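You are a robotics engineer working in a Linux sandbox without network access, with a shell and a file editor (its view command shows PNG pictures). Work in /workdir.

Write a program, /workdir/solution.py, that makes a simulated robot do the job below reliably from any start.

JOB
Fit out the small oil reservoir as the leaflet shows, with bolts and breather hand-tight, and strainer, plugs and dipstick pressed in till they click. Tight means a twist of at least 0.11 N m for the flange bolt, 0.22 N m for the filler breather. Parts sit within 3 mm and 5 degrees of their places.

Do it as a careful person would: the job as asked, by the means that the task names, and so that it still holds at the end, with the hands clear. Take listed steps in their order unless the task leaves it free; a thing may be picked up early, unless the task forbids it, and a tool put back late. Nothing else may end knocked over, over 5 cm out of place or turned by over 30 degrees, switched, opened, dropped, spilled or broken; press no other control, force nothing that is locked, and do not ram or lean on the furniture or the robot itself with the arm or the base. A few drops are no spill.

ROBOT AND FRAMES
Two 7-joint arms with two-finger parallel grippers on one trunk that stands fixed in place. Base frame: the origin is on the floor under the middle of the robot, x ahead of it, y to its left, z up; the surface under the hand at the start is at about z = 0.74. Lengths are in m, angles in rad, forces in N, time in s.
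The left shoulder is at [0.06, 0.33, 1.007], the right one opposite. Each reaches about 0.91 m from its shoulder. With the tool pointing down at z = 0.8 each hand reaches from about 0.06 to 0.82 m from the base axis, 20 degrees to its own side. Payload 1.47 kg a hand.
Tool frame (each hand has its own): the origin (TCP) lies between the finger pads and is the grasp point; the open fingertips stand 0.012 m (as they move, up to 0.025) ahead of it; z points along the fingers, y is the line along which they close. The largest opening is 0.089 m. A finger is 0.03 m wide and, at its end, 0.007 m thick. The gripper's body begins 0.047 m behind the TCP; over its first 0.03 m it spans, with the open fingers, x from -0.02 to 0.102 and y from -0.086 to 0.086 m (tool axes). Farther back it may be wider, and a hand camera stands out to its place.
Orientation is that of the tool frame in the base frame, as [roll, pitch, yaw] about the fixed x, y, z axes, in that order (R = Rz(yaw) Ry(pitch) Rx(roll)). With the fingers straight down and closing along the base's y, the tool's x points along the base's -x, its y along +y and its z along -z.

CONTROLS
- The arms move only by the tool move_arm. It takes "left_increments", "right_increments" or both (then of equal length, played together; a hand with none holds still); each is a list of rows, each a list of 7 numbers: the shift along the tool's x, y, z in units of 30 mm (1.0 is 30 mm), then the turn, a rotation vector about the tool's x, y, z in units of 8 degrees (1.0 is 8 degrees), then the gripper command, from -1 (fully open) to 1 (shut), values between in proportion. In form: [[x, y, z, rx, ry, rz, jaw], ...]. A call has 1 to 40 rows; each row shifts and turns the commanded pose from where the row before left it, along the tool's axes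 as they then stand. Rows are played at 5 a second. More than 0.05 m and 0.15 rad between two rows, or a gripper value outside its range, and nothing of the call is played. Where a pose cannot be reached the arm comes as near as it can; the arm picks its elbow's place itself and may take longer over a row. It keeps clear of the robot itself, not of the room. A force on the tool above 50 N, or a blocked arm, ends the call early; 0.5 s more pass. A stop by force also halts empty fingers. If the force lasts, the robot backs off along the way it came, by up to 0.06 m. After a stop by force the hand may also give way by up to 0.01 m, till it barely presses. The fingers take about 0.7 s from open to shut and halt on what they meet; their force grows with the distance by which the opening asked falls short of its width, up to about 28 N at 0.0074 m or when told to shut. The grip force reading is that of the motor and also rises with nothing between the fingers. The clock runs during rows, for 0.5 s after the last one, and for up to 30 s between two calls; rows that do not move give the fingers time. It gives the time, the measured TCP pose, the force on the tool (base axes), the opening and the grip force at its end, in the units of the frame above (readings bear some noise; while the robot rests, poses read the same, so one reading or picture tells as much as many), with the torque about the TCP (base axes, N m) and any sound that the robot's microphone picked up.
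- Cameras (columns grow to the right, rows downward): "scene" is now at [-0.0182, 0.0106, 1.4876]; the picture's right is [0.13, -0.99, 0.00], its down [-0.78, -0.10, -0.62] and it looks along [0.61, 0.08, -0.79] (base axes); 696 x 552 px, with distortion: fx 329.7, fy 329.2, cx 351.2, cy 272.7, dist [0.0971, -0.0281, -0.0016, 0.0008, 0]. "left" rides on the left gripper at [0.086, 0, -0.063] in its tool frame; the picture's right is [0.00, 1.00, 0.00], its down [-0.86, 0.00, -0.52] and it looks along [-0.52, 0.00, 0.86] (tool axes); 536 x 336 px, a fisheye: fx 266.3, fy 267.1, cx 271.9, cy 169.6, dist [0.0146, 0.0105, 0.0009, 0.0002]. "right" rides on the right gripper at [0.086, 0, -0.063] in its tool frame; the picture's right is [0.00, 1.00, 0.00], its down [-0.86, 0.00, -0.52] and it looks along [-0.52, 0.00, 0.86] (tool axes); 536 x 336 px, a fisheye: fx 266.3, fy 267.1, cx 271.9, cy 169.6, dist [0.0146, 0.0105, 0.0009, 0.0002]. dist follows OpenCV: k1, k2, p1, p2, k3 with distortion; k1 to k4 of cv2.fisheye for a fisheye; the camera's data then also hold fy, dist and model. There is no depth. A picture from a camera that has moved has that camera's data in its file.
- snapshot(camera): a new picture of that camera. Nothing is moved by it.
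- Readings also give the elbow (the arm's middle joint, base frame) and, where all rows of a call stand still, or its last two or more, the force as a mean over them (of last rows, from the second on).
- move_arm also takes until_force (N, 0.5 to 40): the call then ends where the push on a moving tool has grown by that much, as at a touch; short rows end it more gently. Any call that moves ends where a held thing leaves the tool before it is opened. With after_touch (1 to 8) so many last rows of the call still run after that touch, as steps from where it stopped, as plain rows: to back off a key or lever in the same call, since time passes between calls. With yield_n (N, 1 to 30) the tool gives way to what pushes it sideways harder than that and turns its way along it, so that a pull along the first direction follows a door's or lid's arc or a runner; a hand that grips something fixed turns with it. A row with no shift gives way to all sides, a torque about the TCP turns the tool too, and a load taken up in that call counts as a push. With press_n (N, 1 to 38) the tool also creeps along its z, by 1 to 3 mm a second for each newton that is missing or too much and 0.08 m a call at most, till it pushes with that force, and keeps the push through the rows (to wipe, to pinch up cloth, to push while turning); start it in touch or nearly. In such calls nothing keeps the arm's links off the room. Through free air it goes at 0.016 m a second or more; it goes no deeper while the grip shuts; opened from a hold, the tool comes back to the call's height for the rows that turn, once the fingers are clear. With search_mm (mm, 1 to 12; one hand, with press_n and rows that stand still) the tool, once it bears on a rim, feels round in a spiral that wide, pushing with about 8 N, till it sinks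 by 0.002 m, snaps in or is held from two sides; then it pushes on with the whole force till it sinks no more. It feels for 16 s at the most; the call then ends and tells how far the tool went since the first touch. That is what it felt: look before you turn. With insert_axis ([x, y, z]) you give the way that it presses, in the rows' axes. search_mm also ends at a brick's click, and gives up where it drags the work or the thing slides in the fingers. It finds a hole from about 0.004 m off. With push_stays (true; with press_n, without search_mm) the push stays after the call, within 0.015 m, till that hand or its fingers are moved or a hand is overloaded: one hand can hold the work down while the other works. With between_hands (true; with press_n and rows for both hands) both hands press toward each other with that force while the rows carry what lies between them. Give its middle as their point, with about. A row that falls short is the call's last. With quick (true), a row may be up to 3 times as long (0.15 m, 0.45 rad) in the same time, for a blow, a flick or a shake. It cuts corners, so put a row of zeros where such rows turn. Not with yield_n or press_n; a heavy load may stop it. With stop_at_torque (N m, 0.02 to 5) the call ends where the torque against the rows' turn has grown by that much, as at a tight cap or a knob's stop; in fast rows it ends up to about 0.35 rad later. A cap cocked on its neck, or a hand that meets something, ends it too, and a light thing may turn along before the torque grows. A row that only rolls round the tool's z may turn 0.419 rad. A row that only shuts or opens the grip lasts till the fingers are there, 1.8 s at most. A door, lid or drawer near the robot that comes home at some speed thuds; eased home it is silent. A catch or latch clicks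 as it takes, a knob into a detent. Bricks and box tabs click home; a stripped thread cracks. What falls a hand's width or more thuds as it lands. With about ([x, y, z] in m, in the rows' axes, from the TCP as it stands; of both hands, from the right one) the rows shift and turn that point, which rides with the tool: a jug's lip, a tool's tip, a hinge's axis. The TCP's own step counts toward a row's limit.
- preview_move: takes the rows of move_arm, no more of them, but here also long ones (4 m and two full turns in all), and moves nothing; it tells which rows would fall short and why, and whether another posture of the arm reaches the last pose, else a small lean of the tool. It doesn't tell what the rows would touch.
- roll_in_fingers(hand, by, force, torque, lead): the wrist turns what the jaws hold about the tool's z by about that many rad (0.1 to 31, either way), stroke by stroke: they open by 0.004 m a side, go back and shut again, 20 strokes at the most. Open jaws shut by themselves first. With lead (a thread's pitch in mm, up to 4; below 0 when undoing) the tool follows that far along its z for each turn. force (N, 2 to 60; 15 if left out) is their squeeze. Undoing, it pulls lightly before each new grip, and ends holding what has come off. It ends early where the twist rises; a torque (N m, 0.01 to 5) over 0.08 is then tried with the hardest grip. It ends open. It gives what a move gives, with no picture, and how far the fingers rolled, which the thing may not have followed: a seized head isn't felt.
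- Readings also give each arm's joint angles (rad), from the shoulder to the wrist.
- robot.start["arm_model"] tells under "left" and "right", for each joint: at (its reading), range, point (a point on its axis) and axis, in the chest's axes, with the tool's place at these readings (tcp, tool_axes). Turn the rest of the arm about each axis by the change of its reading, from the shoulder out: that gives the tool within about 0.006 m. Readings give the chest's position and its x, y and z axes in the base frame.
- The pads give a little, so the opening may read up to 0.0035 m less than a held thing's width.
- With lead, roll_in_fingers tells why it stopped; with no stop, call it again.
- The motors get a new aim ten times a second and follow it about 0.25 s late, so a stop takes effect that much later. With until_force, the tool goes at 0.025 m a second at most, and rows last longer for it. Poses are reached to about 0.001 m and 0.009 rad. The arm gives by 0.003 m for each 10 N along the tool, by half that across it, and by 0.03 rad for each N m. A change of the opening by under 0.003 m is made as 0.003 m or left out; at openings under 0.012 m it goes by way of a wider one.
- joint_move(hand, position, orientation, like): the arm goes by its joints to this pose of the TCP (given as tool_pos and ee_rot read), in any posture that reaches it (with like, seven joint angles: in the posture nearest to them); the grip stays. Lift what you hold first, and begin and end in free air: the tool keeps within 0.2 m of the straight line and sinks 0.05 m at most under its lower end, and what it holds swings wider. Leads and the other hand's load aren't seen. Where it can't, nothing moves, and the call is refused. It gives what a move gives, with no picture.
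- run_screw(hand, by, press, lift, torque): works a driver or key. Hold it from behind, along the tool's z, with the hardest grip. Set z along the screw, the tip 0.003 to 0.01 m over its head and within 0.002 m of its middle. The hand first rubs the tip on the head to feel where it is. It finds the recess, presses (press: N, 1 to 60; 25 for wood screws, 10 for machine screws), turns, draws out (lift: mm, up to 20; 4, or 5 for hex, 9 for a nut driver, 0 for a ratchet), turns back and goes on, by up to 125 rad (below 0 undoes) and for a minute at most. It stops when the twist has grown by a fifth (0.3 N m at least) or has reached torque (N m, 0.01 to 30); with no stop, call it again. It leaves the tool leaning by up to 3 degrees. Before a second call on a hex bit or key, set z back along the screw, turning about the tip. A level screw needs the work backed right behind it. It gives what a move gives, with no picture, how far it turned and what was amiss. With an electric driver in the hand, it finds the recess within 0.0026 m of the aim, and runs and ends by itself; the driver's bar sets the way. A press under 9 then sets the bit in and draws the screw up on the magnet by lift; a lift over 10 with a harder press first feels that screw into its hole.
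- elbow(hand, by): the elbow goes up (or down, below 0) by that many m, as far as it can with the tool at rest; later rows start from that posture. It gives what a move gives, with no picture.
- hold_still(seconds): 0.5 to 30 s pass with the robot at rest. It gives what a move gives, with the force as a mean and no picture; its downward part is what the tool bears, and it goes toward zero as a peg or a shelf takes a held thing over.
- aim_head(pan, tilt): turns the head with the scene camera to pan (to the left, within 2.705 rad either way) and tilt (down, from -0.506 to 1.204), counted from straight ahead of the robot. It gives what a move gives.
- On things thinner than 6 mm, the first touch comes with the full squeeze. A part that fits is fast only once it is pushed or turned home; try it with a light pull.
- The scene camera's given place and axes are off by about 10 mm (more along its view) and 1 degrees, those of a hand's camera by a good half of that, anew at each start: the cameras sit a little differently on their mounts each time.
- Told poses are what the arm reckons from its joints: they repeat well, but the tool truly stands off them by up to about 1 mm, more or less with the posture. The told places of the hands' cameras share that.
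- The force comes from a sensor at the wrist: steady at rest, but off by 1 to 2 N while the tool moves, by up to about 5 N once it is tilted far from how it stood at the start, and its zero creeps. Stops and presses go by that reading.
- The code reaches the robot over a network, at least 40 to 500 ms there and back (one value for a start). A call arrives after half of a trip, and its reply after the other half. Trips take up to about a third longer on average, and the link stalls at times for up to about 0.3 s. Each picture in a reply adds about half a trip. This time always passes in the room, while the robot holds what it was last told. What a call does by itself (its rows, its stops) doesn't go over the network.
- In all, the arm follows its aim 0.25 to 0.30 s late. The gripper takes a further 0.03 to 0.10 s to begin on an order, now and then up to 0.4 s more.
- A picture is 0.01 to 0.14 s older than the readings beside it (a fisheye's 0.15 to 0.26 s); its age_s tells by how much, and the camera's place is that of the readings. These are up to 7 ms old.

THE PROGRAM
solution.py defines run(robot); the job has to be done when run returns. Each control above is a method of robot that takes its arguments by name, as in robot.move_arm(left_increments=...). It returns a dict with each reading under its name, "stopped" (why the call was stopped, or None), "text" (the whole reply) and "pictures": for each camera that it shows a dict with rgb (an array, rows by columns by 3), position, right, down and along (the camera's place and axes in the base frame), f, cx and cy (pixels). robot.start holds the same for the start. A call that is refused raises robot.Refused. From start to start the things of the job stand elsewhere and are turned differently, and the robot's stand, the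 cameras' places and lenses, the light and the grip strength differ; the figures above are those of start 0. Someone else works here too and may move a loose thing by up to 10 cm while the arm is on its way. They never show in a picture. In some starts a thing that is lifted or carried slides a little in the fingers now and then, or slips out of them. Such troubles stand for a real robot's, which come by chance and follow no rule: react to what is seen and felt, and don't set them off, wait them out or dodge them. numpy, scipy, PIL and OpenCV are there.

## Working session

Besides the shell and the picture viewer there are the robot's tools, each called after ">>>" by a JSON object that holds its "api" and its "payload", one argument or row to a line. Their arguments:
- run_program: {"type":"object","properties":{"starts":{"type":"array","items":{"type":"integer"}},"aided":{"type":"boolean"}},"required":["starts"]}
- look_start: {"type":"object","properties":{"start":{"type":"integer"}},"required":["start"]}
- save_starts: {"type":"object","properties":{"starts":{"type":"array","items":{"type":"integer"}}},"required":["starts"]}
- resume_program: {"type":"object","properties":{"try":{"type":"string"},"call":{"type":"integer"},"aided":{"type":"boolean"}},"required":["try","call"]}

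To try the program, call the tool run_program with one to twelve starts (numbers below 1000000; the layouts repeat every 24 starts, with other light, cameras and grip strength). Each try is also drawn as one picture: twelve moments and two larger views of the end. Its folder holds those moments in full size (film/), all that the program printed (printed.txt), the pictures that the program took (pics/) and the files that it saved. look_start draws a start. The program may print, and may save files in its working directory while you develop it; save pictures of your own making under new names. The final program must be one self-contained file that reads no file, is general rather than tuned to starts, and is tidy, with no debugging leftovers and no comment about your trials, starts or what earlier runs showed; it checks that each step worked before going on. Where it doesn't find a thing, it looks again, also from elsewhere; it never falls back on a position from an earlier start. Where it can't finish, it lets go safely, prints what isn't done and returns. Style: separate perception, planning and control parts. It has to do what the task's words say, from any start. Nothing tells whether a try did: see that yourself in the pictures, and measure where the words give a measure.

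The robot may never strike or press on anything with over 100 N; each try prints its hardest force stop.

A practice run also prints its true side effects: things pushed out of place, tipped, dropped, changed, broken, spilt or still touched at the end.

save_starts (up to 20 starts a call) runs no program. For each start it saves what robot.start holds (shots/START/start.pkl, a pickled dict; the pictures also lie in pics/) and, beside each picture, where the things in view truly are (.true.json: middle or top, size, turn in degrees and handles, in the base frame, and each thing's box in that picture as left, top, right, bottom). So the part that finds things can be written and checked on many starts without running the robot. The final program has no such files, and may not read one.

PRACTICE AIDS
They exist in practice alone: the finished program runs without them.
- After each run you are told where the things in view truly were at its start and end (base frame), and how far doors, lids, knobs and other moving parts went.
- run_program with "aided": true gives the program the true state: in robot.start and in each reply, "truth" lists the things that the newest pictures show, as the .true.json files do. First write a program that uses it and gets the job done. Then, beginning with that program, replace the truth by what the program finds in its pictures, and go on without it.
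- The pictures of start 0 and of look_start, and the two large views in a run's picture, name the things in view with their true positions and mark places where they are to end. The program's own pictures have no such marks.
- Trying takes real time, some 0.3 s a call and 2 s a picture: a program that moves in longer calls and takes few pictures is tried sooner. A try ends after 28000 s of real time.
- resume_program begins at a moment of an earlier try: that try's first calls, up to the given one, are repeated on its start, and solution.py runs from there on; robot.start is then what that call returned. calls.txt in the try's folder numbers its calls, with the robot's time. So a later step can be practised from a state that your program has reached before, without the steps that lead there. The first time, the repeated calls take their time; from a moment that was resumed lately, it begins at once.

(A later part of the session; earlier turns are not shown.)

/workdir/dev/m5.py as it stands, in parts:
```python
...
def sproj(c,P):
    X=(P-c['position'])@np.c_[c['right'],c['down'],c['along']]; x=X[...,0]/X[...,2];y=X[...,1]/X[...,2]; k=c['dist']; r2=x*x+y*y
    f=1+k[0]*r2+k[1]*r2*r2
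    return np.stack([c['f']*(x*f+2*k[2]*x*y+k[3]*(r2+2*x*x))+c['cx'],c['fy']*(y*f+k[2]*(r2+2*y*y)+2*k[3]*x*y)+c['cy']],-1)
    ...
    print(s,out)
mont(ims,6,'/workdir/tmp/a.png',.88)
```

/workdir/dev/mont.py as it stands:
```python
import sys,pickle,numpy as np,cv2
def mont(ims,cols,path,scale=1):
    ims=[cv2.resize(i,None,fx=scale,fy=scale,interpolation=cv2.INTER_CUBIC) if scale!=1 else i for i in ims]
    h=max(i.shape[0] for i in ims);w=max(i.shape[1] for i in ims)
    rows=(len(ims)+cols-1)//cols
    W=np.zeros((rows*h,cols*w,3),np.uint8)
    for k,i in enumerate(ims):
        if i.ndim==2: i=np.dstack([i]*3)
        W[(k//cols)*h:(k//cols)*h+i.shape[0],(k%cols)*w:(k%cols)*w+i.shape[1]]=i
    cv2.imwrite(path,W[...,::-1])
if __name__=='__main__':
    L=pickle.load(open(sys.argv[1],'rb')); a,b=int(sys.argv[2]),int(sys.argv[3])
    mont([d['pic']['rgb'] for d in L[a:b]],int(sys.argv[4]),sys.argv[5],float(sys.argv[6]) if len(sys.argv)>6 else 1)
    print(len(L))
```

```bash
cd /workdir; cat dev/base.py; cat dev/e4.py
```

```text
import numpy as np, pickle, cv2
from scipy.spatial.transform import Rotation as Rot
DOWN=np.diag([-1.,1,-1])
def Rz(a): return Rot.from_rotvec([0,0,a]).as_matrix()
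def Ry(a): return Rot.from_rotvec([0,a,0]).as_matrix()
def Rx(a): return Rot.from_rotvec([a,0,0]).as_matrix()
def tool(yaw,pitch=0,roll=0): return Rz(yaw)@DOWN@Ry(pitch)@Rx(roll)
class Kin:
    def __init__(s,m,chest):
        s.at=np.array(m['at']); s.rng=np.array(m['range']); s.pt=np.array(m['point'])+chest; s.ax=np.array(m['axis']); s.ax/=np.linalg.norm(s.ax,axis=1)[:,None]
        s.tcp=np.array(m['tcp'])+chest; s.R0=Rot.from_matrix(np.array(m['tool_axes']).T).as_matrix()
    def fk(s,q):
        R=np.eye(3); t=np.zeros(3); P=[];A=[]
        Rs=Rot.from_rotvec(s.ax*(q-s.at)[:,None]).as_matrix()
        for i in range(7):
            P.append(R@s.pt[i]+t); A.append(R@s.ax[i])
            t=t+R@(s.pt[i]-Rs[i]@s.pt[i]); R=R@Rs[i]
        return R@s.tcp+t,R@s.R0,np.array(P),np.array(A)
class Bot:
    def __init__(s,robot):
        s.r=robot; s.last=robot.start; s.jaw={'left':-1,'right':-1}; s.log=[]; s.n=0
    def call(s,name,**k):
        s.n+=1
        r=getattr(s.r,name)(**k)
        if 'clock' in r: s.last=r
        if r.get('stopped'): print('  call',s.n,name,'stopped:',r['stopped'].split('; the commanded')[0])
        return r
    def pose(s,h): return np.array(s.last[h+'_tool_pos']),Rot.from_euler('xyz',s.last[h+'_ee_rot']).as_matrix()
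    def q(s,h): return np.array(s.last[h+'_joint angles'])
    def rows(s,h,p,R,step=0.04,turn=0.13):
        p0,R0=s.pose(h); w=Rot.from_matrix(R0.T@R).as_rotvec()
        n=int(max(1,np.ceil(np.linalg.norm(p-p0)/step),np.ceil(np.linalg.norm(w)/turn)))
        out=[]
        for i in range(n):
            Ri=R0@Rot.from_rotvec(w*i/n).as_matrix()
            out.append([*(Ri.T@(p-p0)/n/0.03),*(w/n/np.radians(8)),s.jaw[h]])
        return [[float(v) for v in r] for r in out]
    def line(s,h,p,R=None,step=0.04,**k):
        if R is None: R=s.pose(h)[1]
        rows=s.rows(h,np.array(p,float),R,step)
        for i in range(0,len(rows),40):
            r=s.call('move_arm',**{h+'_increments':rows[i:i+40]},**k)
            if r['stopped']: break
        return r
    def jm(s,h,p,R,like=None):
        k={} if like is None else {'like':[float(v) for v in like]}
        return s.call('joint_move',hand=h,position=[float(v) for v in p],orientation=[float(v) for v in Rot.from_matrix(R).as_euler('xyz')],**k)
    def grip(s,h,gap):
        s.jaw[h]=float(np.clip(1-2*gap/0.0887,-1,1))
        return s.call('move_arm',**{h+'_increments':[[0,0,0,0,0,0,s.jaw[h]]]})
    def snap(s,h,tag=''):
        r=s.call('snapshot',camera=h)
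        d=dict(pic=r['pictures'][h],cam=h,tag=tag,truth=r.get('truth'),state={k:v for k,v in s.last.items() if k not in('pictures','truth')},n=s.n)
        s.log.append(d); return d
    def save(s): pickle.dump(s.log,open('log.pkl','wb'))
    def show(s,h,tag=''):
        r=s.last; print(s.n,tag,r['clock'],r[h+'_tool_pos'],r[h+'_ee_rot'],'F',r[h+'_wrist_force'],'T',r[h+'_torque'],'gap',r[h+'_finger_gap'],r[h+'_finger_force'],'q',r[h+'_joint angles'],{k:v for k,v in r.items() if v is not None and not k.startswith(('stopped','left_','right_','chest','head','pictures','truth','text','clock')) and 'joints allow' not in k},flush=True)
CAMP=np.array([0.086,0,-0.063]); CAMD=np.array([-0.518,0,0.855])
def view(target,dist,yaw,pitch=0):
    R=tool(yaw,pitch); return np.array(target)-R@(CAMP+CAMD*dist),R
def ik(K,p,R,q0,rest=None,it=120):
    q=np.array(q0,float)
    for i in range(it):
        pp,RR,P,A=K.fk(q); e=np.r_[p-pp,.3*Rot.from_matrix(R@RR.T).as_rotvec()]
        J=np.r_[np.cross(A,pp-P).T,.3*A.T]; Ji=J.T@np.linalg.inv(J@J.T+1e-4*np.eye(6)); dq=Ji@e
        if rest is not None and i<it-20: dq+=(np.eye(7)-Ji@J)@(np.array([0,0,1,0,.1,0,0])*(rest-q))*.4
        m=np.abs(dq).max(); q=np.clip(q+dq*min(1,.3/max(m,1e-9)),K.rng[:,0]+.03,K.rng[:,1]-.03)
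        if m<1e-4: break
    return q,np.linalg.norm(e)
def posture(K,h,p,R):
    sy=K.pt[0][1]; sg=K.ax[0][2]; az=np.arctan2(p[1]-sy,p[0]-.06); best=None
    for j7 in(0,-2.2,2.2):
        q,e=ik(K,p,R,[sg*az,0,0,1.9,0,1.1,j7],np.zeros(7)); c=e*1000+abs(q[2])+.3*abs(q[4])
        if best is None or c<best[0]: best=(c,q,e)
    return best[1],best[2]
def jgo(b,h,p,R):
    K=Kin(b.r.start['arm_model'][h] if 'arm_model' in b.r.start else pickle.load(open('/workdir/shots/2/start.pkl','rb'))['arm_model'][h],np.array([0,0,1.007]))
    q,e=posture(K,h,np.array(p,float),R)
    if e>1e-3: print('ik err',e)
    r=b.jm(h,p,R,q); print('   like',np.round(q,2),'got',b.q(h)); return r
def tip(g): return .0122+np.sqrt(.055**2-(g/2-.0089)**2)-.04204
def down(b,h,d,f=4,step=.01,**k):
    p,R=b.pose(h); r=b.line(h,p-[0,0,d],R,step=step,until_force=f,**k); b.show(h,'down'); return r
def up(b,h,d): p,R=b.pose(h); return b.line(h,p+[0,0,d],R)
def press(b,h,n,rows=5,**k):
    r=b.call('move_arm',**{h+'_increments':[[0,0,0,0,0,0,b.jaw[h]]]*rows},press_n=n,**k); b.show(h,'press'); return r
def exact(b,h,p,R,step=.04):
    b.line(h,p,R,step); b.line(h,p,R)
def truth(b,name,src=None): return [t for t in (src or pickle.load(open('/workdir/tmp/truth2.pkl','rb'))) if t['name']==name]
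TK=np.array([.4700,-.0095,0])
def run(robot):
    b=Bot(robot); h='right'; b.n=80
    def T(name,tag=''):
        t=b.snap(h,tag)['truth']; print('     ',tag,[(x['centre'],x['yaw'],x['tilt'],x['foot_top_z']) for x in t if name in x['name'] and np.hypot(*(np.array(x['centre'])-b.pose(h)[0])[:2])<.03 and 'stand' not in x['name'] and 'holder' not in x['name']])
    def pick(xy,z,w,yaw,name,lift=.96):
        R=tool(np.radians(yaw)); p=np.array([*xy,z+tip(w)]); b.jaw[h]=1-2*(w+.02)/.0887
        b.line(h,[*xy,1.0],R); b.line(h,p+[0,0,.05],R); T(name,'pre'); exact(b,h,p,R,.02); b.grip(h,0); b.show(h,'grip '+name); b.line(h,[*xy,lift],R); b.show(h,'lifted'); T(name,'held')
    def roll(**k):
        r=b.call('roll_in_fingers',hand=h,**k); b.show(h,'roll'); print('     ',r['text'].split('head pan')[1].split('\n',1)[1].replace('\n',' | ')); return r
    R=tool(np.radians(-90))
    for i,(xy,yaw,hole,off) in enumerate([((.457,-.404),-48-60,(1,1),0),((.341,-.445),-93+30,(-1,1),0.0012),((.257,-.332),-23-60,(1,-1),0.0025),((.33,-.034),-90,(-1,-1),0)]):
        pick(xy,.7545,.017,yaw,'bolt')
        p=TK+[hole[0]*.0508+off,hole[1]*.0468,.882+.0145+tip(.017)]
        b.line(h,p+[0,0,.04],R); exact(b,h,p+[0,0,.004],R); T('bolt','over'); print('call',b.n); down(b,h,.016,3,.004)
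        if i==2: press(b,h,8,3,search_mm=4)
        T('bolt','down'); print('call',b.n)
        if i==3:
            b.grip(h,.03); T('bolt','let go')
        for k in range(4):
            r=roll(by=31,lead=1.5,torque=.16,force=20)
            if 'twist' in r['text'] or r['stopped']: break
        b.grip(h,.035); up(b,h,.05); T('bolt','done'); b.save()
    print('call',b.n)
    pick((.639,-.129),.768,.031,-180,'screen',.98)
    p=TK+[0,0,.905+.028+tip(.031)]; b.line(h,p+[0,0,.02],R); exact(b,h,p+[0,0,.004],R); T('screen','over'); down(b,h,.04,3,.004); T('screen','down'); b.grip(h,.05); up(b,h,.05); T('screen','done'); print('call',b.n)
    pick((.3,.021),.763,.046,-172+90,'breather',1.0)
    p=TK+[0,0,.915+.023+tip(.046)]; b.line(h,p+[0,0,.02],R); exact(b,h,p+[0,0,.004],R); T('breather','over'); down(b,h,.04,4,.004); T('breather','down'); print('call',b.n)
    for k in range(4):
        r=roll(by=31,lead=1.5,torque=.3,force=25); T('breather')
        if 'twist' in r['text'] or r['stopped']: break
    b.grip(h,.07); up(b,h,.06); T('breather','done'); print('call',b.n); b.save()
    for xy,w,name,port in [((.464,-.487),.025,'blue',(.0438,-.1038)),((.614,-.064),.02,'red',(-.0438,-.1038))]:
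        pick(xy,.7535,w,-180,name,1.0); R=tool(np.radians(-90))
        p=TK+[*port,.8833+.0135+tip(w)]; b.line(h,[p[0],p[1],1.0],R); exact(b,h,p+[0,0,.004],R); T(name,'over'); down(b,h,.02,3,.004); T(name,'down'); print('call',b.n); press(b,h,30,10); b.grip(h,w+.02); up(b,h,.06); T(name,'done')
    b.save(); print('call',b.n)
    pick((.476,-.173),.850,.024,-90,'dipstick',1.04)
    p=TK+[0,.1038,.8865+.098+tip(.024)]; b.line(h,[p[0],p[1],1.04],R); exact(b,h,p+[0,0,.004],R); T('dipstick','over'); down(b,h,.11,3,.004); T('dipstick','down'); print('call',b.n); press(b,h,30,10); b.grip(h,.044); up(b,h,.06); T('dipstick','done')
    b.line(h,[.4,-.2,1.05]); b.save()
```

```bash
cd /workdir; head -c 6000 alltruth.txt; echo; cat dev/met.py; cat dev/m7.py
```

```text
-- 0
   blue port plug [0.471, -0.366, 0.752] [0.028, 0.028, 0.024] 43.0 0 [0.74, 0.764] 
   bolt holder [0.514, -0.257, 0.751] [0.18, 0.092, 0.022] -87.0 0 [0.74, 0.762] 
   cork gasket [0.674, 0.404, 0.755] [0.124, 0.132, 0.003] -58.0 0 [0.754, 0.757] 
   cover plate [0.47, 0.355, 0.753] [0.124, 0.132, 0.026] 141.0 0 [0.74, 0.766] 
   dipstick [0.634, -0.132, 0.808] [0.024, 0.024, 0.112] -61.0 0 [0.752, 0.864] 
   dipstick stand [0.634, -0.132, 0.79] [0.058, 0.058, 0.1] -61.0 0 [0.74, 0.84] 
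   filler breather [0.757, -0.223, 0.763] [0.053, 0.048, 0.046] -28.0 0 [0.74, 0.786] 
   filler screen [0.448, -0.094, 0.758] [0.031, 0.031, 0.036] -160.0 0 [0.74, 0.776] 
   flange bolt [0.413, -0.244, 0.752] [0.021, 0.021, 0.024] -174.0 0 [0.74, 0.763] 
   flange bolt [0.452, 0.065, 0.752] [0.021, 0.021, 0.024] 52.0 0 [0.74, 0.763] 
   flange bolt [0.691, -0.233, 0.752] [0.021, 0.021, 0.024] 130.0 0 [0.74, 0.763] 
   gasket rest [0.674, 0.404, 0.747] [0.08, 0.144, 0.014] -58.0 0 [0.74, 0.754] 
   red port plug [0.407, -0.179, 0.752] [0.023, 0.023, 0.024] 13.0 0 [0.74, 0.764] 
   suction strainer [0.484, 0.527, 0.761] [0.042, 0.042, 0.08] -1.0 90 [0.74, 0.782] 
-- 1
   blue port plug [0.621, -0.213, 0.752] [0.028, 0.028, 0.024] -96.0 0 [0.74, 0.764] 
   cork gasket [0.611, 0.245, 0.755] [0.124, 0.132, 0.003] -112.0 0 [0.754, 0.757] 
   cover plate [0.433, 0.232, 0.753] [0.124, 0.132, 0.026] -97.0 0 [0.74, 0.766] 
   dipstick [0.661, -0.305, 0.808] [0.024, 0.024, 0.112] -101.0 0 [0.752, 0.864] 
   filler breather [0.426, -0.522, 0.763] [0.053, 0.048, 0.046] 159.0 0 [0.74, 0.786] 
   filler screen [0.548, -0.493, 0.758] [0.031, 0.031, 0.036] 139.0 0 [0.74, 0.776] 
   flange bolt [0.409, 0.116, 0.752] [0.021, 0.021, 0.024] 59.0 0 [0.74, 0.763] 
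   flange bolt [0.432, -0.169, 0.752] [0.021, 0.021, 0.024] -130.0 0 [0.74, 0.763] 
   flange bolt [0.622, -0.308, 0.755] [0.021, 0.021, 0.024] -112.0 146 [0.738, 0.772] 
   gasket rest [0.611, 0.245, 0.747] [0.08, 0.144, 0.014] -112.0 0 [0.74, 0.754] 
   red port plug [0.435, -0.117, 0.752] [0.023, 0.023, 0.024] -99.0 0 [0.74, 0.764] 
   suction strainer [0.433, 0.37, 0.761] [0.042, 0.042, 0.08] 159.0 90 [0.74, 0.782] 
-- 2
   blue port plug [0.464, -0.487, 0.752] [0.028, 0.028, 0.024] -169.0 0 [0.74, 0.764] 
   bolt holder [0.35, -0.305, 0.751] [0.18, 0.092, 0.022] -90.0 0 [0.74, 0.762] 
   cork gasket [0.528, 0.241, 0.755] [0.124, 0.132, 0.003] -91.0 0 [0.754, 0.757] 
   cover plate [0.36, 0.259, 0.753] [0.124, 0.132, 0.026] -179.0 0 [0.74, 0.766] 
   dipstick [0.476, -0.173, 0.808] [0.024, 0.024, 0.112] -91.0 0 [0.752, 0.864] 
   dipstick stand [0.476, -0.173, 0.79] [0.058, 0.058, 0.1] -91.0 0 [0.74, 0.84] 
   filler breather [0.3, 0.021, 0.763] [0.053, 0.048, 0.046] -172.0 0 [0.74, 0.786] 
   filler screen [0.639, -0.129, 0.758] [0.031, 0.031, 0.036] -71.0 0 [0.74, 0.776] 
   flange bolt [0.257, -0.332, 0.752] [0.021, 0.021, 0.024] -23.0 0 [0.74, 0.763] 
   flange bolt [0.33, -0.034, 0.752] [0.021, 0.021, 0.024] 80.0 0 [0.74, 0.763] 
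   flange bolt [0.341, -0.445, 0.752] [0.021, 0.021, 0.024] -93.0 0 [0.74, 0.763] 
   flange bolt [0.457, -0.404, 0.752] [0.021, 0.021, 0.024] -48.0 0 [0.74, 0.763] 
   gasket rest [0.528, 0.241, 0.747] [0.08, 0.144, 0.014] -91.0 0 [0.74, 0.754] 
   leaflet [0.756, 0.315, 0.873] [0.42, 0.193, 0.265] -82.0 0 [0.74, 1.005] 
   suction strainer [0.454, 0.46, 0.761] [0.042, 0.042, 0.08] 131.0 90 [0.74, 0.782] 
-- 3
   blue port plug [0.687, -0.4, 0.752] [0.028, 0.028, 0.024] 7.0 0 [0.74, 0.764] 
   bolt holder [0.5, -0.305, 0.751] [0.18, 0.092, 0.022] -90.0 0 [0.74, 0.762] 
   cork gasket [0.732, 0.246, 0.755] [0.124, 0.132, 0.003] -86.0 0 [0.754, 0.757] 
   cover plate [0.709, 0.421, 0.753] [0.124, 0.132, 0.026] -79.0 0 [0.74, 0.766] 
   dipstick [0.637, -0.174, 0.808] [0.024, 0.024, 0.112] -112.0 0 [0.752, 0.864] 
   dipstick stand [0.637, -0.174, 0.79] [0.058, 0.058, 0.1] -112.0 0 [0.74, 0.84] 
   filler breather [0.881, -0.195, 0.763] [0.053, 0.048, 0.046] 91.0 0 [0.74, 0.786] 
   filler screen [0.742, -0.233, 0.758] [0.031, 0.031, 0.036] 154.0 0 [0.74, 0.776] 
   flange bolt [0.423, -0.188, 0.752] [0.021, 0.021, 0.024] -12.0 0 [0.74, 0.763] 
   flange bolt [0.579, -0.454, 0.752] [0.021, 0.021, 0.024] 46.0 0 [0.74, 0.763] 
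   flange bolt [0.666, -0.477, 0.752] [0.021, 0.021, 0.024] -139.0 0 [0.74, 0.763] 
   flange bolt [0.736, -0.291, 0.752] [0.021, 0.021, 0.024] -14.0 0 [0.74, 0.763] 
   gasket rest [0.732, 0.246, 0.747] [0.08, 0.144, 0.014] -86.0 0 [0.74, 0.754] 
   red port plug [0.495, -0.416, 0.752] [0.023, 0.023, 0.024] -165.0 0 [0.74, 0.764] 
   suction strainer [0.529, 0.322, 0.761] [0.042, 0.042, 0.08] -76.0 90 [0.74, 0.782] 
-- 4
   blue port plug [0.613, -0.169, 0.752] [0.028, 0.028, 0.024] 119.0 0 [0.74, 0.764] 
   bolt holder [0.5, -0.305, 0.751] [0.18, 0.092, 0.022] -90.0 0 [0.74, 0.762] 
   cork gasket [0.668, 0.261, 0.755] [0.124, 0.132, 0.003] -66.0 0 [0.754, 0.757] 
   cover plate [0.458, 0.385, 0.753] [0.124, 0.132, 0.026] 90.0 0 [0.74, 0.766] 
   dipstick [0.618, -0.275, 0.808] [0.024, 0.024, 0.112] -125.0 0 [0.752, 0.864] 
   dipstick stand [0.618, -0.275, 0.79] [0.058, 0.058, 0.1] -125.0 0 [0.74, 0.84] 
   filler breather [0.825, -0.27, 0.763] [0.053, 0.048, 0.046] -166.0 0 [0.74, 0.786] 
   filler screen [0.464, -0.115, 0.758] [0.031, 0.031, 0.036] -98.0 0 [0.74, 0.776] 
   flange bolt [0.441, -0.432, 0.752] [0.021, 0.021, 0.024] 0.0 0 [0.74, 0.763] 
   flange bolt [0.485, -0.027, 0.752] [0.021, 0.021, 0.024] -112.0 0 [0.74, 0.763] 
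   flange bolt [0.486, -0.184, 0.752] [0.021, 0.021, 0.024] -132.0 0 [0.74, 0.763] 
   gasket rest [0.668, 0.261, 0.747] [0.08, 0.144, 0.014] -66.0 0 [0.74, 0.754] 
   red port plug [0.5, -0.451, 0.752] [0.023, 0.023, 0.024] 118.0 0 [0.74, 0.764] 
   suction strainer [0.69, 0.423, 0.761] [0.042, 0.042, 0.08] 167.0 90 [0.74, 0.782] 
-- 5
   blue port plug [0.407, -0.217, 0.752] [0.028, 0.028, 0.024] -170.0 0 [0.74, 0.764] 
   bolt holder [0.5, -0.355, 0.751] [0.18, 0.092, 0
import sys; sys.path.insert(0,'/workdir/dev')
from base import *
from mont import mont
from scipy.ndimage import map_coordinates
from scipy.optimize import least_squares
np.set_printoptions(precision=4,suppress=True,linewidth=200)
class V:
    def __init__(s,d,he=np.zeros(6)):
        c=d['pic']; s.c=c; s.rgb=c['rgb']; s.img=c['rgb'].astype(np.float32); s.d=d
        s.p0=np.array(c['position']); s.R0=Rot.from_matrix(np.c_[c['right'],c['down'],c['along']]).as_matrix(); s.set(he)
    def set(s,he): s.p=s.p0+s.R0@he[:3]; s.R=s.R0@Rot.from_rotvec(he[3:6]).as_matrix(); s.k=he[6:] if len(he)>6 else np.zeros(3); return s
    def proj(s,P):
        X=(np.asarray(P)-s.p)@s.R; r=np.hypot(X[...,0],X[...,1])+1e-12; th=np.arctan2(r,X[...,2]); k=s.c['dist']; t2=th*th
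        td=th*(1+t2*(k[0]+t2*(k[1]+t2*(k[2]+t2*k[3]))))*(1+s.k[0])
        return np.stack([s.c['f']*td*X[...,0]/r+s.c['cx']+s.k[1],s.c['fy']*td*X[...,1]/r+s.c['cy']+s.k[2]],-1)
    def ray(s,uv):
        c=s.c;K=np.array([[c['f'],0,c['cx']],[0,c['fy'],c['cy']],[0,0,1]])
        x=cv2.fisheye.undistortPoints(np.array([[uv]],float),K,np.array(c['dist']))[0,0]; d=s.R@np.r_[x,1]; return d/np.linalg.norm(d)
    def plane(s,uv,z): d=s.ray(uv); return s.p+d*(z-s.p[2])/d[2]
    def ortho(s,c,z,half,res,ax=None):
        g=np.arange(-half,half,res)+res/2; A,B=np.meshgrid(g,g,indexing='ij')
        e0,e1=(np.array([-1.,0,0]),np.array([0,-1.,0])) if ax is None else ax
        P=np.array([c[0],c[1],z])+A[...,None]*e0+B[...,None]*e1; uv=s.proj(P).astype(np.float32)
        return cv2.remap(s.rgb,uv[...,0],uv[...,1],cv2.INTER_CUBIC)
def tri(vs,uvs):
    A=np.zeros((3,3));b=np.zeros(3)
    for v,uv in zip(vs,uvs):
        d=v.ray(uv);M=np.eye(3)-np.outer(d,d);A+=M;b+=M@v.p
    return np.linalg.solve(A,b)
def circle(c,r,n=40,e0=(1,0,0),e1=(0,1,0),a0=0,a1=2*np.pi):
    a=a0+(a1-a0)*(np.arange(n)+.5)/n; d=np.cos(a)[:,None]*np.array(e0,float)+np.sin(a)[:,None]*np.array(e1,float)
    t=-np.sin(a)[:,None]*np.array(e0,float)+np.cos(a)[:,None]*np.array(e1,float)
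    return np.array(c)+r*d,t
def seg(a,b,n=20):
    a=np.array(a,float);b=np.array(b,float); t=(np.arange(n)+.5)/n
    return a+t[:,None]*(b-a),np.tile((b-a)/np.linalg.norm(b-a),(n,1))
def find_edges(v,P,T,rng=3,pol=0,thr=4):
    uv=v.proj(P); t=v.proj(P+T*1e-4)-uv; t/=np.linalg.norm(t,axis=1)[:,None]+1e-12; n=np.c_[t[:,1],-t[:,0]]
    s=np.arange(-rng-1,rng+1.01,.5); q=uv[:,None]+s[None,:,None]*n[:,None]
    g=v.img.mean(2)
    I=sum(map_coordinates(g,[q[...,1]+k*t[:,1:2],q[...,0]+k*t[:,0:1]],order=1) for k in(-1,0,1))/3
    G=I[:,2:]-I[:,:-2]; G=np.abs(G) if pol==0 else G*pol; s=s[1:-1]
    k=np.argmax(G[:,1:-1],1)+1; i=np.arange(len(P)); a,b,c=G[i,k-1],G[i,k],G[i,k+1]
    ok=(b>=a)&(b>=c)&(b>thr)&(uv[:,0]>3)&(uv[:,0]<532)&(uv[:,1]>3)&(uv[:,1]<332)
    off=s[k]+.25*(a-c)/np.minimum(a-2*b+c,-1e-6)
    return uv+off[:,None]*n,n,ok
def fit(vs,model,x0,he,free_he=True,ranges=(4,3,2,1.5,1.5),fixed=(),prior=None):
    names=[k for k in x0 if k not in fixed]; x=np.r_[he,[x0[k] for k in names]]; m=len(he)
    def unpack(x): return {**x0,**dict(zip(names,x[m:]))}
    for rng in ranges:
        E=[]
        for v in vs:
            v.set(x[:m]); E.append([find_edges(v,P,T,rng,pol) for P,T,pol in model(unpack(x),v)])
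        def res(x):
            out=[(x[:m]-he)*(1 if free_he else 1e6),(x[m:]-np.array([x0[k] for k in names]))*30]
            for v,e in zip(vs,E):
                v.set(x[:m])
                for (P,T,pol),(uv,n,ok) in zip(model(unpack(x),v),e): out.append(((v.proj(P)-uv)*n).sum(1)[ok])
            return np.concatenate(out)
        r=least_squares(res,x,loss='cauchy',f_scale=.4,x_scale=1e-3,max_nfev=15); x=r.x
    print('n',len(r.fun),'med',np.median(np.abs(r.fun)))
    for v in vs: v.set(x[:m])
    return unpack(x),x[:m]
def draw(v,curves,scale=3,box=None):
    im=cv2.resize(v.rgb,None,fx=scale,fy=scale,interpolation=cv2.INTER_CUBIC)
    allp=[]
    for P,*_ in curves:
        for u in v.proj(P): cv2.circle(im,tuple(np.round(((u+.5)*scale-.5)*16).astype(int)),12,(0,255,0),-1,cv2.LINE_AA,4); allp.append(u)
    if box is not None:
        c=(np.min(allp,0)+np.max(allp,0))/2*scale; im=cv2.getRectSubPix(im,(box*scale,box*scale),tuple(map(float,c)))
    return im
from met import *
import json
exec(open('m5.py').read().split('ims=[]')[0].split('import json')[1])
res=.002
def templ():
    X,Y=np.meshgrid(np.arange(-.08,.0801,res),np.arange(-.13,.1301,res),indexing='ij')
    g=np.where((abs(X)<.066)&(abs(Y)<.062),1.,0.3); g[np.hypot(X,Y)<.042]=0
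    return g.astype(np.float32)
T=templ(); out={}
for s in range(24):
    st=pickle.load(open(f'/workdir/shots/{s}/start.pkl','rb')); c=st['pictures']['scene']
    tr=json.load(open(f'/workdir/shots/{s}/pics/000_scene.true.json'))['things']
    xs=np.arange(.3,.85,res);ys=np.arange(-.35,.4,res);X,Y=np.meshgrid(xs,ys,indexing='ij')
    uv=sproj(c,np.stack([X,Y,X*0+.876],-1)).astype(np.float32); im=cv2.remap(c['rgb'],uv[...,0],uv[...,1],cv2.INTER_LINEAR).astype(np.float32)
    m=cv2.matchTemplate(im[...,2].copy(),T,cv2.TM_CCOEFF_NORMED); _,sc,_,(j,i)=cv2.minMaxLoc(m); p=np.array([xs[i]+.08,ys[j]+.13])
    d=lambda q:[np.hypot(q[0]-.06,q[1]-y) for y in(.33,-.33)]
    out[s]=p
    print(s,p,'%.2f'%sc,'centre',np.round(d(p),3),'holes',np.round([min(d(p+[a*.051,b*.047])) for a in(1,-1) for b in(1,-1)],3),'stick',np.round(d(p+[0,.104]),3),'blue',np.round(min(d(p+[.044,-.104])),3))
pickle.dump(out,open('/workdir/tmp/tank_rough.pkl','wb'))
```

View /workdir/start0/pics/000_scene.png

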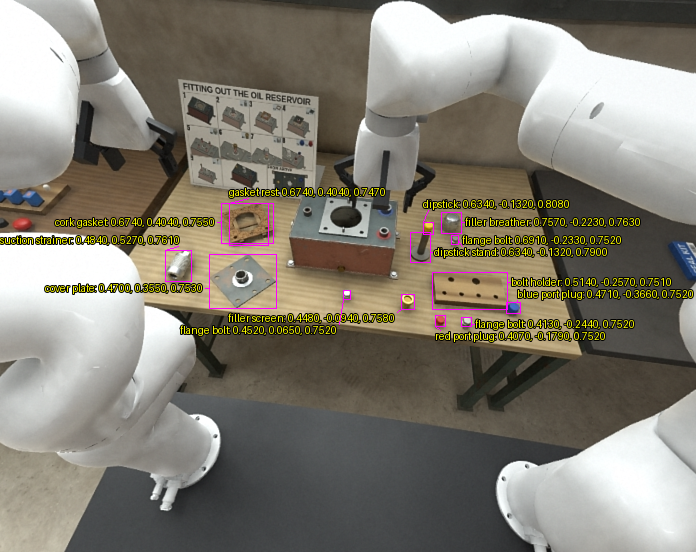

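```bash
cd /workdir; python3 - <<'E'
import json,glob,pickle,numpy as np
tk=pickle.load(open('tmp/tank_rough.pkl','rb'))
ab={'blue port plug':'B','red port plug':'R','bolt holder':'hold','cork gasket':'gask','cover plate':'cov','dipstick':'dip','filler breather':'bre','filler screen':'scr','flange bolt':'b','suction strainer':'str','leaflet':'leaf'}
for s in range(24):
    T={}
    for f in glob.glob(f'shots/{s}/pics/*.true.json'):
        for t in json.load(open(f))['things']:
            T[(t['name'],tuple(t['centre']))]=t
    o=f'{s}: tank {tk[s][0]*100:.0f},{tk[s][1]*100:.0f} | '
    for k in sorted(T):
        t=T[k]
        if t['name'] in ab:
            o+=f"{ab[t['name']]} {t['centre'][0]*100:.0f},{t['centre'][1]*100:.0f}"+(f"@{t['yaw']:.0f}" if ab[t['name']] in('hold','gask','cov','str','leaf') else '')+(f"T{t['tilt']}" if t['tilt']>3 and t['name']!='suction strainer' else '')+' '
        elif t['name'] not in('gasket rest','dipstick stand'): o+='?'+t['name']+str(t['centre'])
    print(o)
E
```

```text
0: tank 65,11 | B 47,-37 hold 51,-26@-87 gask 67,40@-58 cov 47,36@141 dip 63,-13 bre 76,-22 scr 45,-9 b 41,-24 b 45,6 b 69,-23 R 41,-18 str 48,53@-1 
1: tank 58,-5 | B 62,-21 gask 61,24@-112 cov 43,23@-97 dip 66,-30 bre 43,-52 scr 55,-49 b 41,12 b 43,-17 b 62,-31T146 R 44,-12 str 43,37@159 
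2: tank 49,-1 | B 46,-49 hold 35,-30@-90 gask 53,24@-91 cov 36,26@-179 dip 48,-17 bre 30,2 scr 64,-13 b 26,-33 b 33,-3 b 34,-44 b 46,-40 leaf 76,32@-82 str 45,46@131 
3: tank 62,0 | B 69,-40 hold 50,-30@-90 gask 73,25@-86 cov 71,42@-79 dip 64,-17 bre 88,-20 scr 74,-23 b 42,-19 b 58,-45 b 67,-48 b 74,-29 R 50,-42 str 53,32@-76 
4: tank 62,0 | B 61,-17 hold 50,-30@-90 gask 67,26@-66 cov 46,38@90 dip 62,-28 bre 82,-27 scr 46,-12 b 44,-43 b 48,-3 b 49,-18 R 50,-45 str 69,42@167 
5: tank 63,-5 | B 41,-22 hold 50,-36@-90 gask 67,17@-100 cov 48,20@20 dip 61,-29 bre 62,-38 scr 60,-51 b 43,-11 b 44,-48 b 59,-22 b 76,-22 R 52,-51 str 67,36@-59 
6: tank 57,18 | B 52,-4 hold 45,-10@-90 gask 64,48@-72 cov 40,29@12 dip 60,-0 bre 80,7 scr 80,-5 b 39,10 b 42,18 b 45,11 b 51,-30 str 40,44@-52 
7: tank 64,4 | B 38,-31 hold 50,-26@-90 gask 68,31@-73 cov 48,41@-90 dip 61,-13 bre 55,-44 scr 76,-43 b 45,10 b 45,-38 b 46,-10 b 48,-0 R 43,-28 str 53,57@26 
8: tank 56,0 | B 65,-18 hold 45,-30@-90 gask 66,24@-91 cov 40,8@1 dip 56,-17 bre 70,-38 scr 72,-18 b 37,-5 b 37,-30 b 38,-14 b 54,-32 R 45,-11 str 44,26@-166 
9: tank 53,12 | B 30,-3 hold 40,-16@-90 gask 60,44@-104 cov 38,36@-47 dip 51,-8 bre 66,-14 scr 37,8 b 31,-15 b 32,-25 b 40,-30 R 63,-2 str 46,60@-112 
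10: tank 62,4 | B 39,-3 hold 50,-26@-90 gask 64,28@-73 cov 45,31@1 dip 62,-16 bre 76,-31 scr 77,-14 b 40,-29 b 44,-1 b 54,-41 b 58,-38 R 47,-12 str 60,49@-119 
11: tank 65,0 | B 76,-33 hold 55,-30@-90 gask 77,24@-96 cov 54,28@72 dip 69,-23 bre 86,-20 scr 65,-41 b 46,-38 b 48,-31 b 48,-18 b 63,-18 R 65,-35T180 str 78,41@119 
12: tank 56,4 | B 40,-1 hold 45,-26@-90 gask 57,32@-86 cov 39,19@88 dip 58,-13 bre 56,-36 scr 36,-16 b 51,-43 b 56,-29 b 58,-22 R 66,-16 str 60,46@-133 
13: tank 61,1 | B 46,-17 hold 50,-30@-90 gask 69,28@-104 cov 46,16@-109 dip 68,-26 bre 82,-29 scr 79,-37 b 40,-37 b 49,-12 b 57,-46 b 61,-18 R 41,-20 str 53,33@-117 
14: tank 47,-1 | B 29,-7 hold 35,-30@-90 gask 55,23@-94 cov 34,29@36 dip 49,-22 bre 56,-38 scr 56,-30 b 33,-16 b 34,-8 b 35,-47 str 37,48@-115 
15: tank 57,-11 | B 50,-55T180 gask 66,13@-117 cov 41,19@-162 dip 66,-32 bre 77,-31 scr 60,-47 b 36,-50 b 36,-33 b 54,-36 b 58,-42 str 57,32@-96 
16: tank 62,5 | B 48,-40 gask 58,27@-81 cov 60,51@160 dip 68,-17 bre 85,-27 scr 74,-27 b 43,-8 b 47,4 b 68,-36 R 48,-11 str 49,10@174 
17: tank 68,-5 | B 78,-33 hold 55,-36@-90 gask 72,21@-90 cov 54,19@-66 dip 64,-21 bre 92,-19 scr 47,-23 b 51,-48 b 55,-1 b 63,-40 b 72,-53 R 66,-48 str 65,33@112 
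18: tank 46,-1 | B 53,-45 hold 35,-30@-90 gask 52,30@-103 cov 33,21@-84 dip 48,-25 bre 72,-24 scr 63,-36 b 36,-48 b 43,-16 b 67,-15 b 74,-6 leaf 77,27@-84 R 57,-34 str 46,41@6 
19: tank 47,-1 | B 34,-8 hold 35,-30@-90 gask 48,27@-105 cov 31,9@5 dip 59,-25 bre 25,-29 scr 27,-6 b 39,-46 b 54,-44 b 57,-31 b 67,-9 R 35,-2 str 31,33@167 
20: tank 51,4 | B 63,-10 hold 40,-26@-90 gask 58,26@-92 cov 41,30@-87 dip 56,-19 bre 41,-43 b 32,16 b 35,1 b 61,-35 b 63,-28 R 49,-41 str 43,48@-42 
21: tank 64,5 | B 41,-25 hold 54,-27@-89 gask 66,34@-95 cov 50,36@6 dip 65,-14 bre 75,-20 scr 44,-36 b 39,-12 b 48,-1 b 63,-29T180 b 81,-42 R 46,4 str 42,12@-97 
22: tank 48,-12 | B 37,-53 gask 50,18@-92 cov 31,4@179 dip 52,-38 bre 30,-24 scr 58,-29 b 28,-57 b 37,-29 b 44,-28 R 27,-32 str 38,28@-2 
23: tank 65,-4 | B 73,-44 gask 71,26@-68 cov 51,8@-7 dip 71,-30 bre 52,-16 scr 46,-34 b 45,-26T180 b 47,-41 b 64,-36 b 75,-21 R 59,-46 str 56,24@12 
```

```bash
cd /workdir; python3 - <<'E'
import pickle,numpy as np,cv2,sys
sys.path.insert(0,'dev')
src=open('dev/m5.py').read().split('ims=[]')[0].split('import json')[1]
print(src)
from scipy.spatial.transform import Rotation as Rot
exec(src)
ims=[]
for s in range(24):
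    st=pickle.load(open(f'shots/{s}/start.pkl','rb')); c=st['pictures']['scene']
    xs=np.arange(1.1,.15,-.004);ys=np.arange(.8,-.8,-.004);X,Y=np.meshgrid(xs,ys,indexing='ij')
    uv=sproj(c,np.stack([X,Y,X*0+.74],-1)).astype(np.float32); im=cv2.remap(c['rgb'],uv[...,0],uv[...,1],cv2.INTER_LINEAR)
    cv2.putText(im,str(s),(5,20),0,.7,(0,255,0),2); ims.append(im)
m=np.vstack([np.hstack(ims[i:i+4]) for i in range(0,24,4)]); cv2.imwrite('tmp/a.png',m[...,::-1]); print(m.shape)
E
```

```text
def sproj(c,P):
    X=(P-c['position'])@np.c_[c['right'],c['down'],c['along']]; x=X[...,0]/X[...,2];y=X[...,1]/X[...,2]; k=c['dist']; r2=x*x+y*y
    f=1+k[0]*r2+k[1]*r2*r2
    return np.stack([c['f']*(x*f+2*k[2]*x*y+k[3]*(r2+2*x*x))+c['cx'],c['fy']*(y*f+k[2]*(r2+2*y*y)+2*k[3]*x*y)+c['cy']],-1)

(1428, 1600, 3)
```

View /workdir/tmp/a.png

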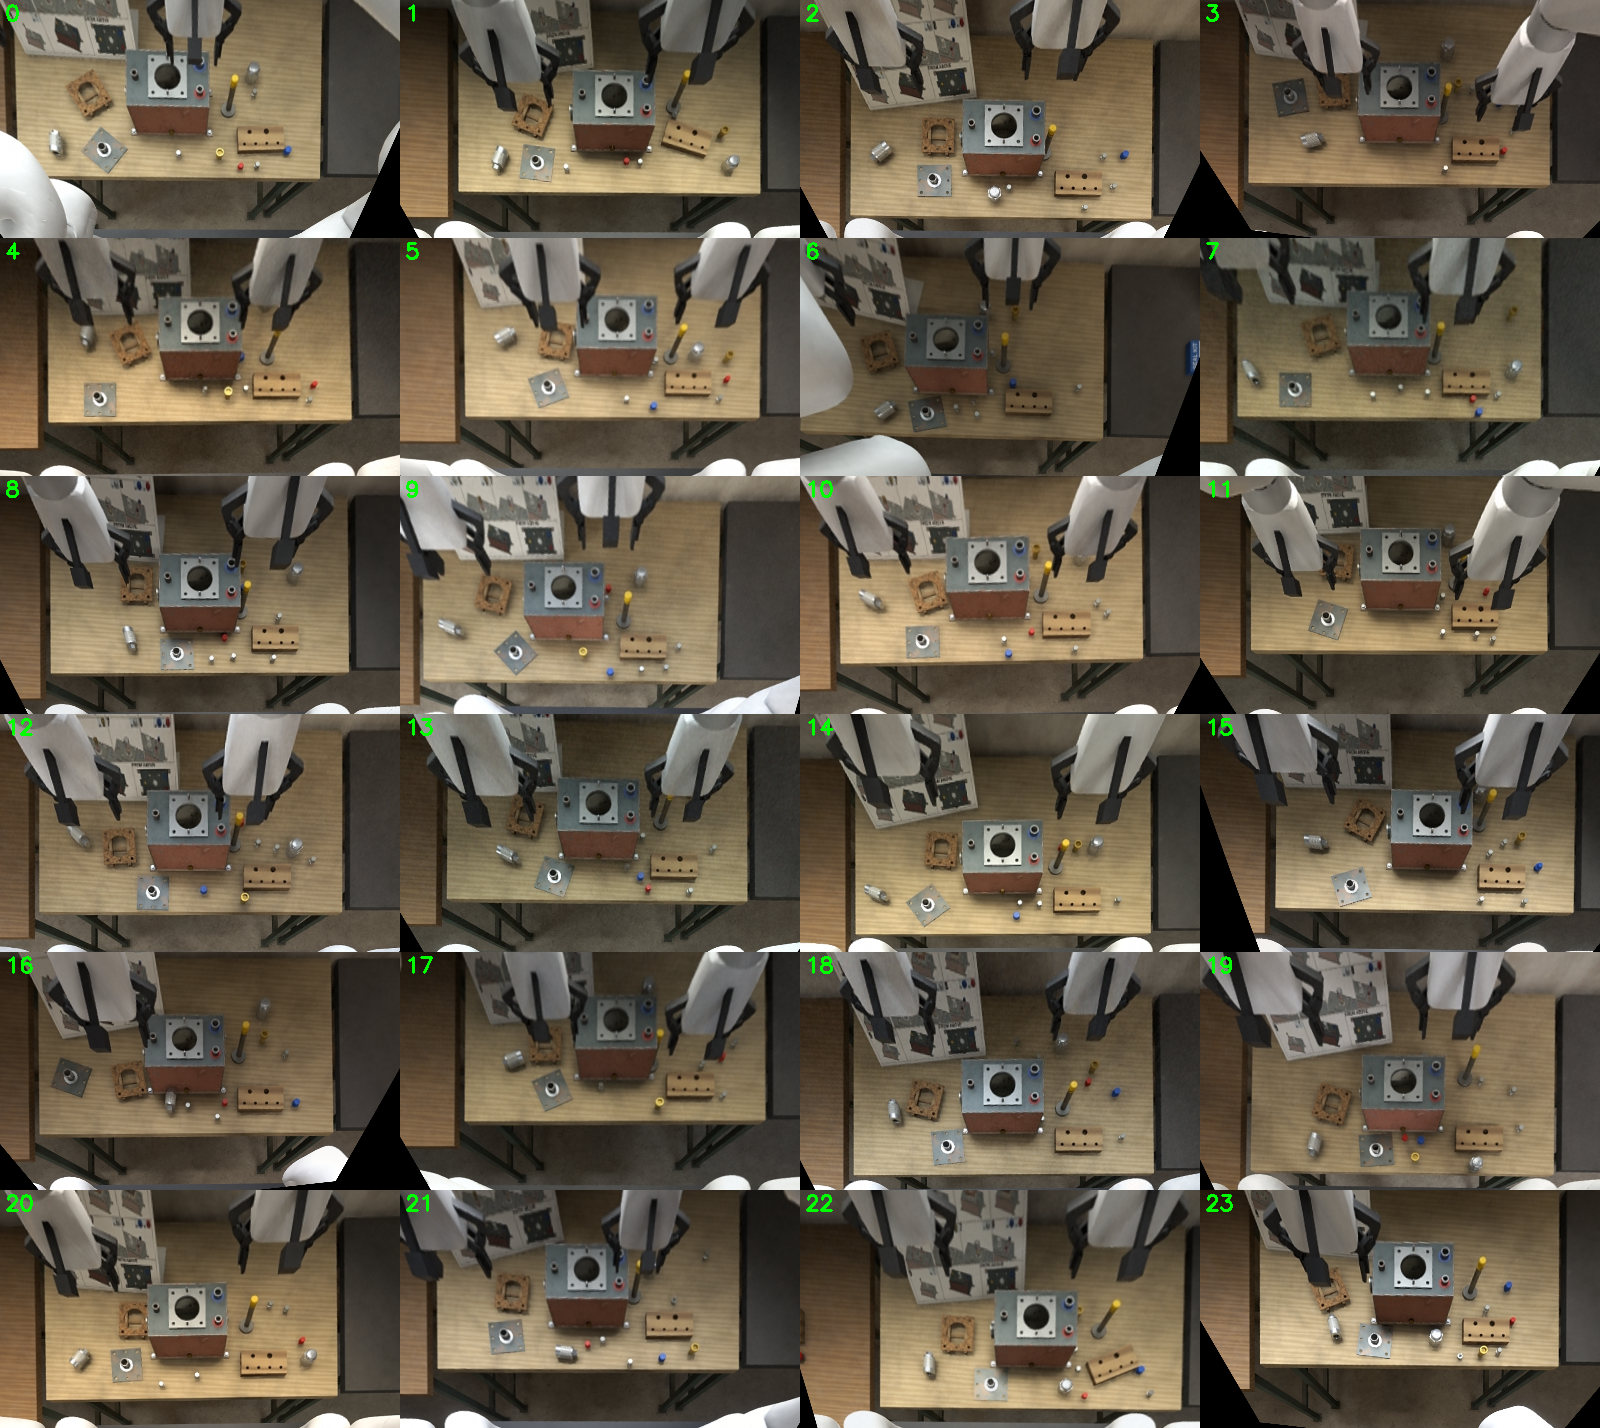

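```bash
cd /workdir; cat dev/mont.py; python3 dev/mont.py runs/005_start2/log.pkl 9 21 3 tmp/a.png 1
```

```text
import sys,pickle,numpy as np,cv2
def mont(ims,cols,path,scale=1):
    ims=[cv2.resize(i,None,fx=scale,fy=scale,interpolation=cv2.INTER_CUBIC) if scale!=1 else i for i in ims]
    h=max(i.shape[0] for i in ims);w=max(i.shape[1] for i in ims)
    rows=(len(ims)+cols-1)//cols
    W=np.zeros((rows*h,cols*w,3),np.uint8)
    for k,i in enumerate(ims):
        if i.ndim==2: i=np.dstack([i]*3)
        W[(k//cols)*h:(k//cols)*h+i.shape[0],(k%cols)*w:(k%cols)*w+i.shape[1]]=i
    cv2.imwrite(path,W[...,::-1])
if __name__=='__main__':
    L=pickle.load(open(sys.argv[1],'rb')); a,b=int(sys.argv[2]),int(sys.argv[3])
    mont([d['pic']['rgb'] for d in L[a:b]],int(sys.argv[4]),sys.argv[5],float(sys.argv[6]) if len(sys.argv)>6 else 1)
    print(len(L))
30
```

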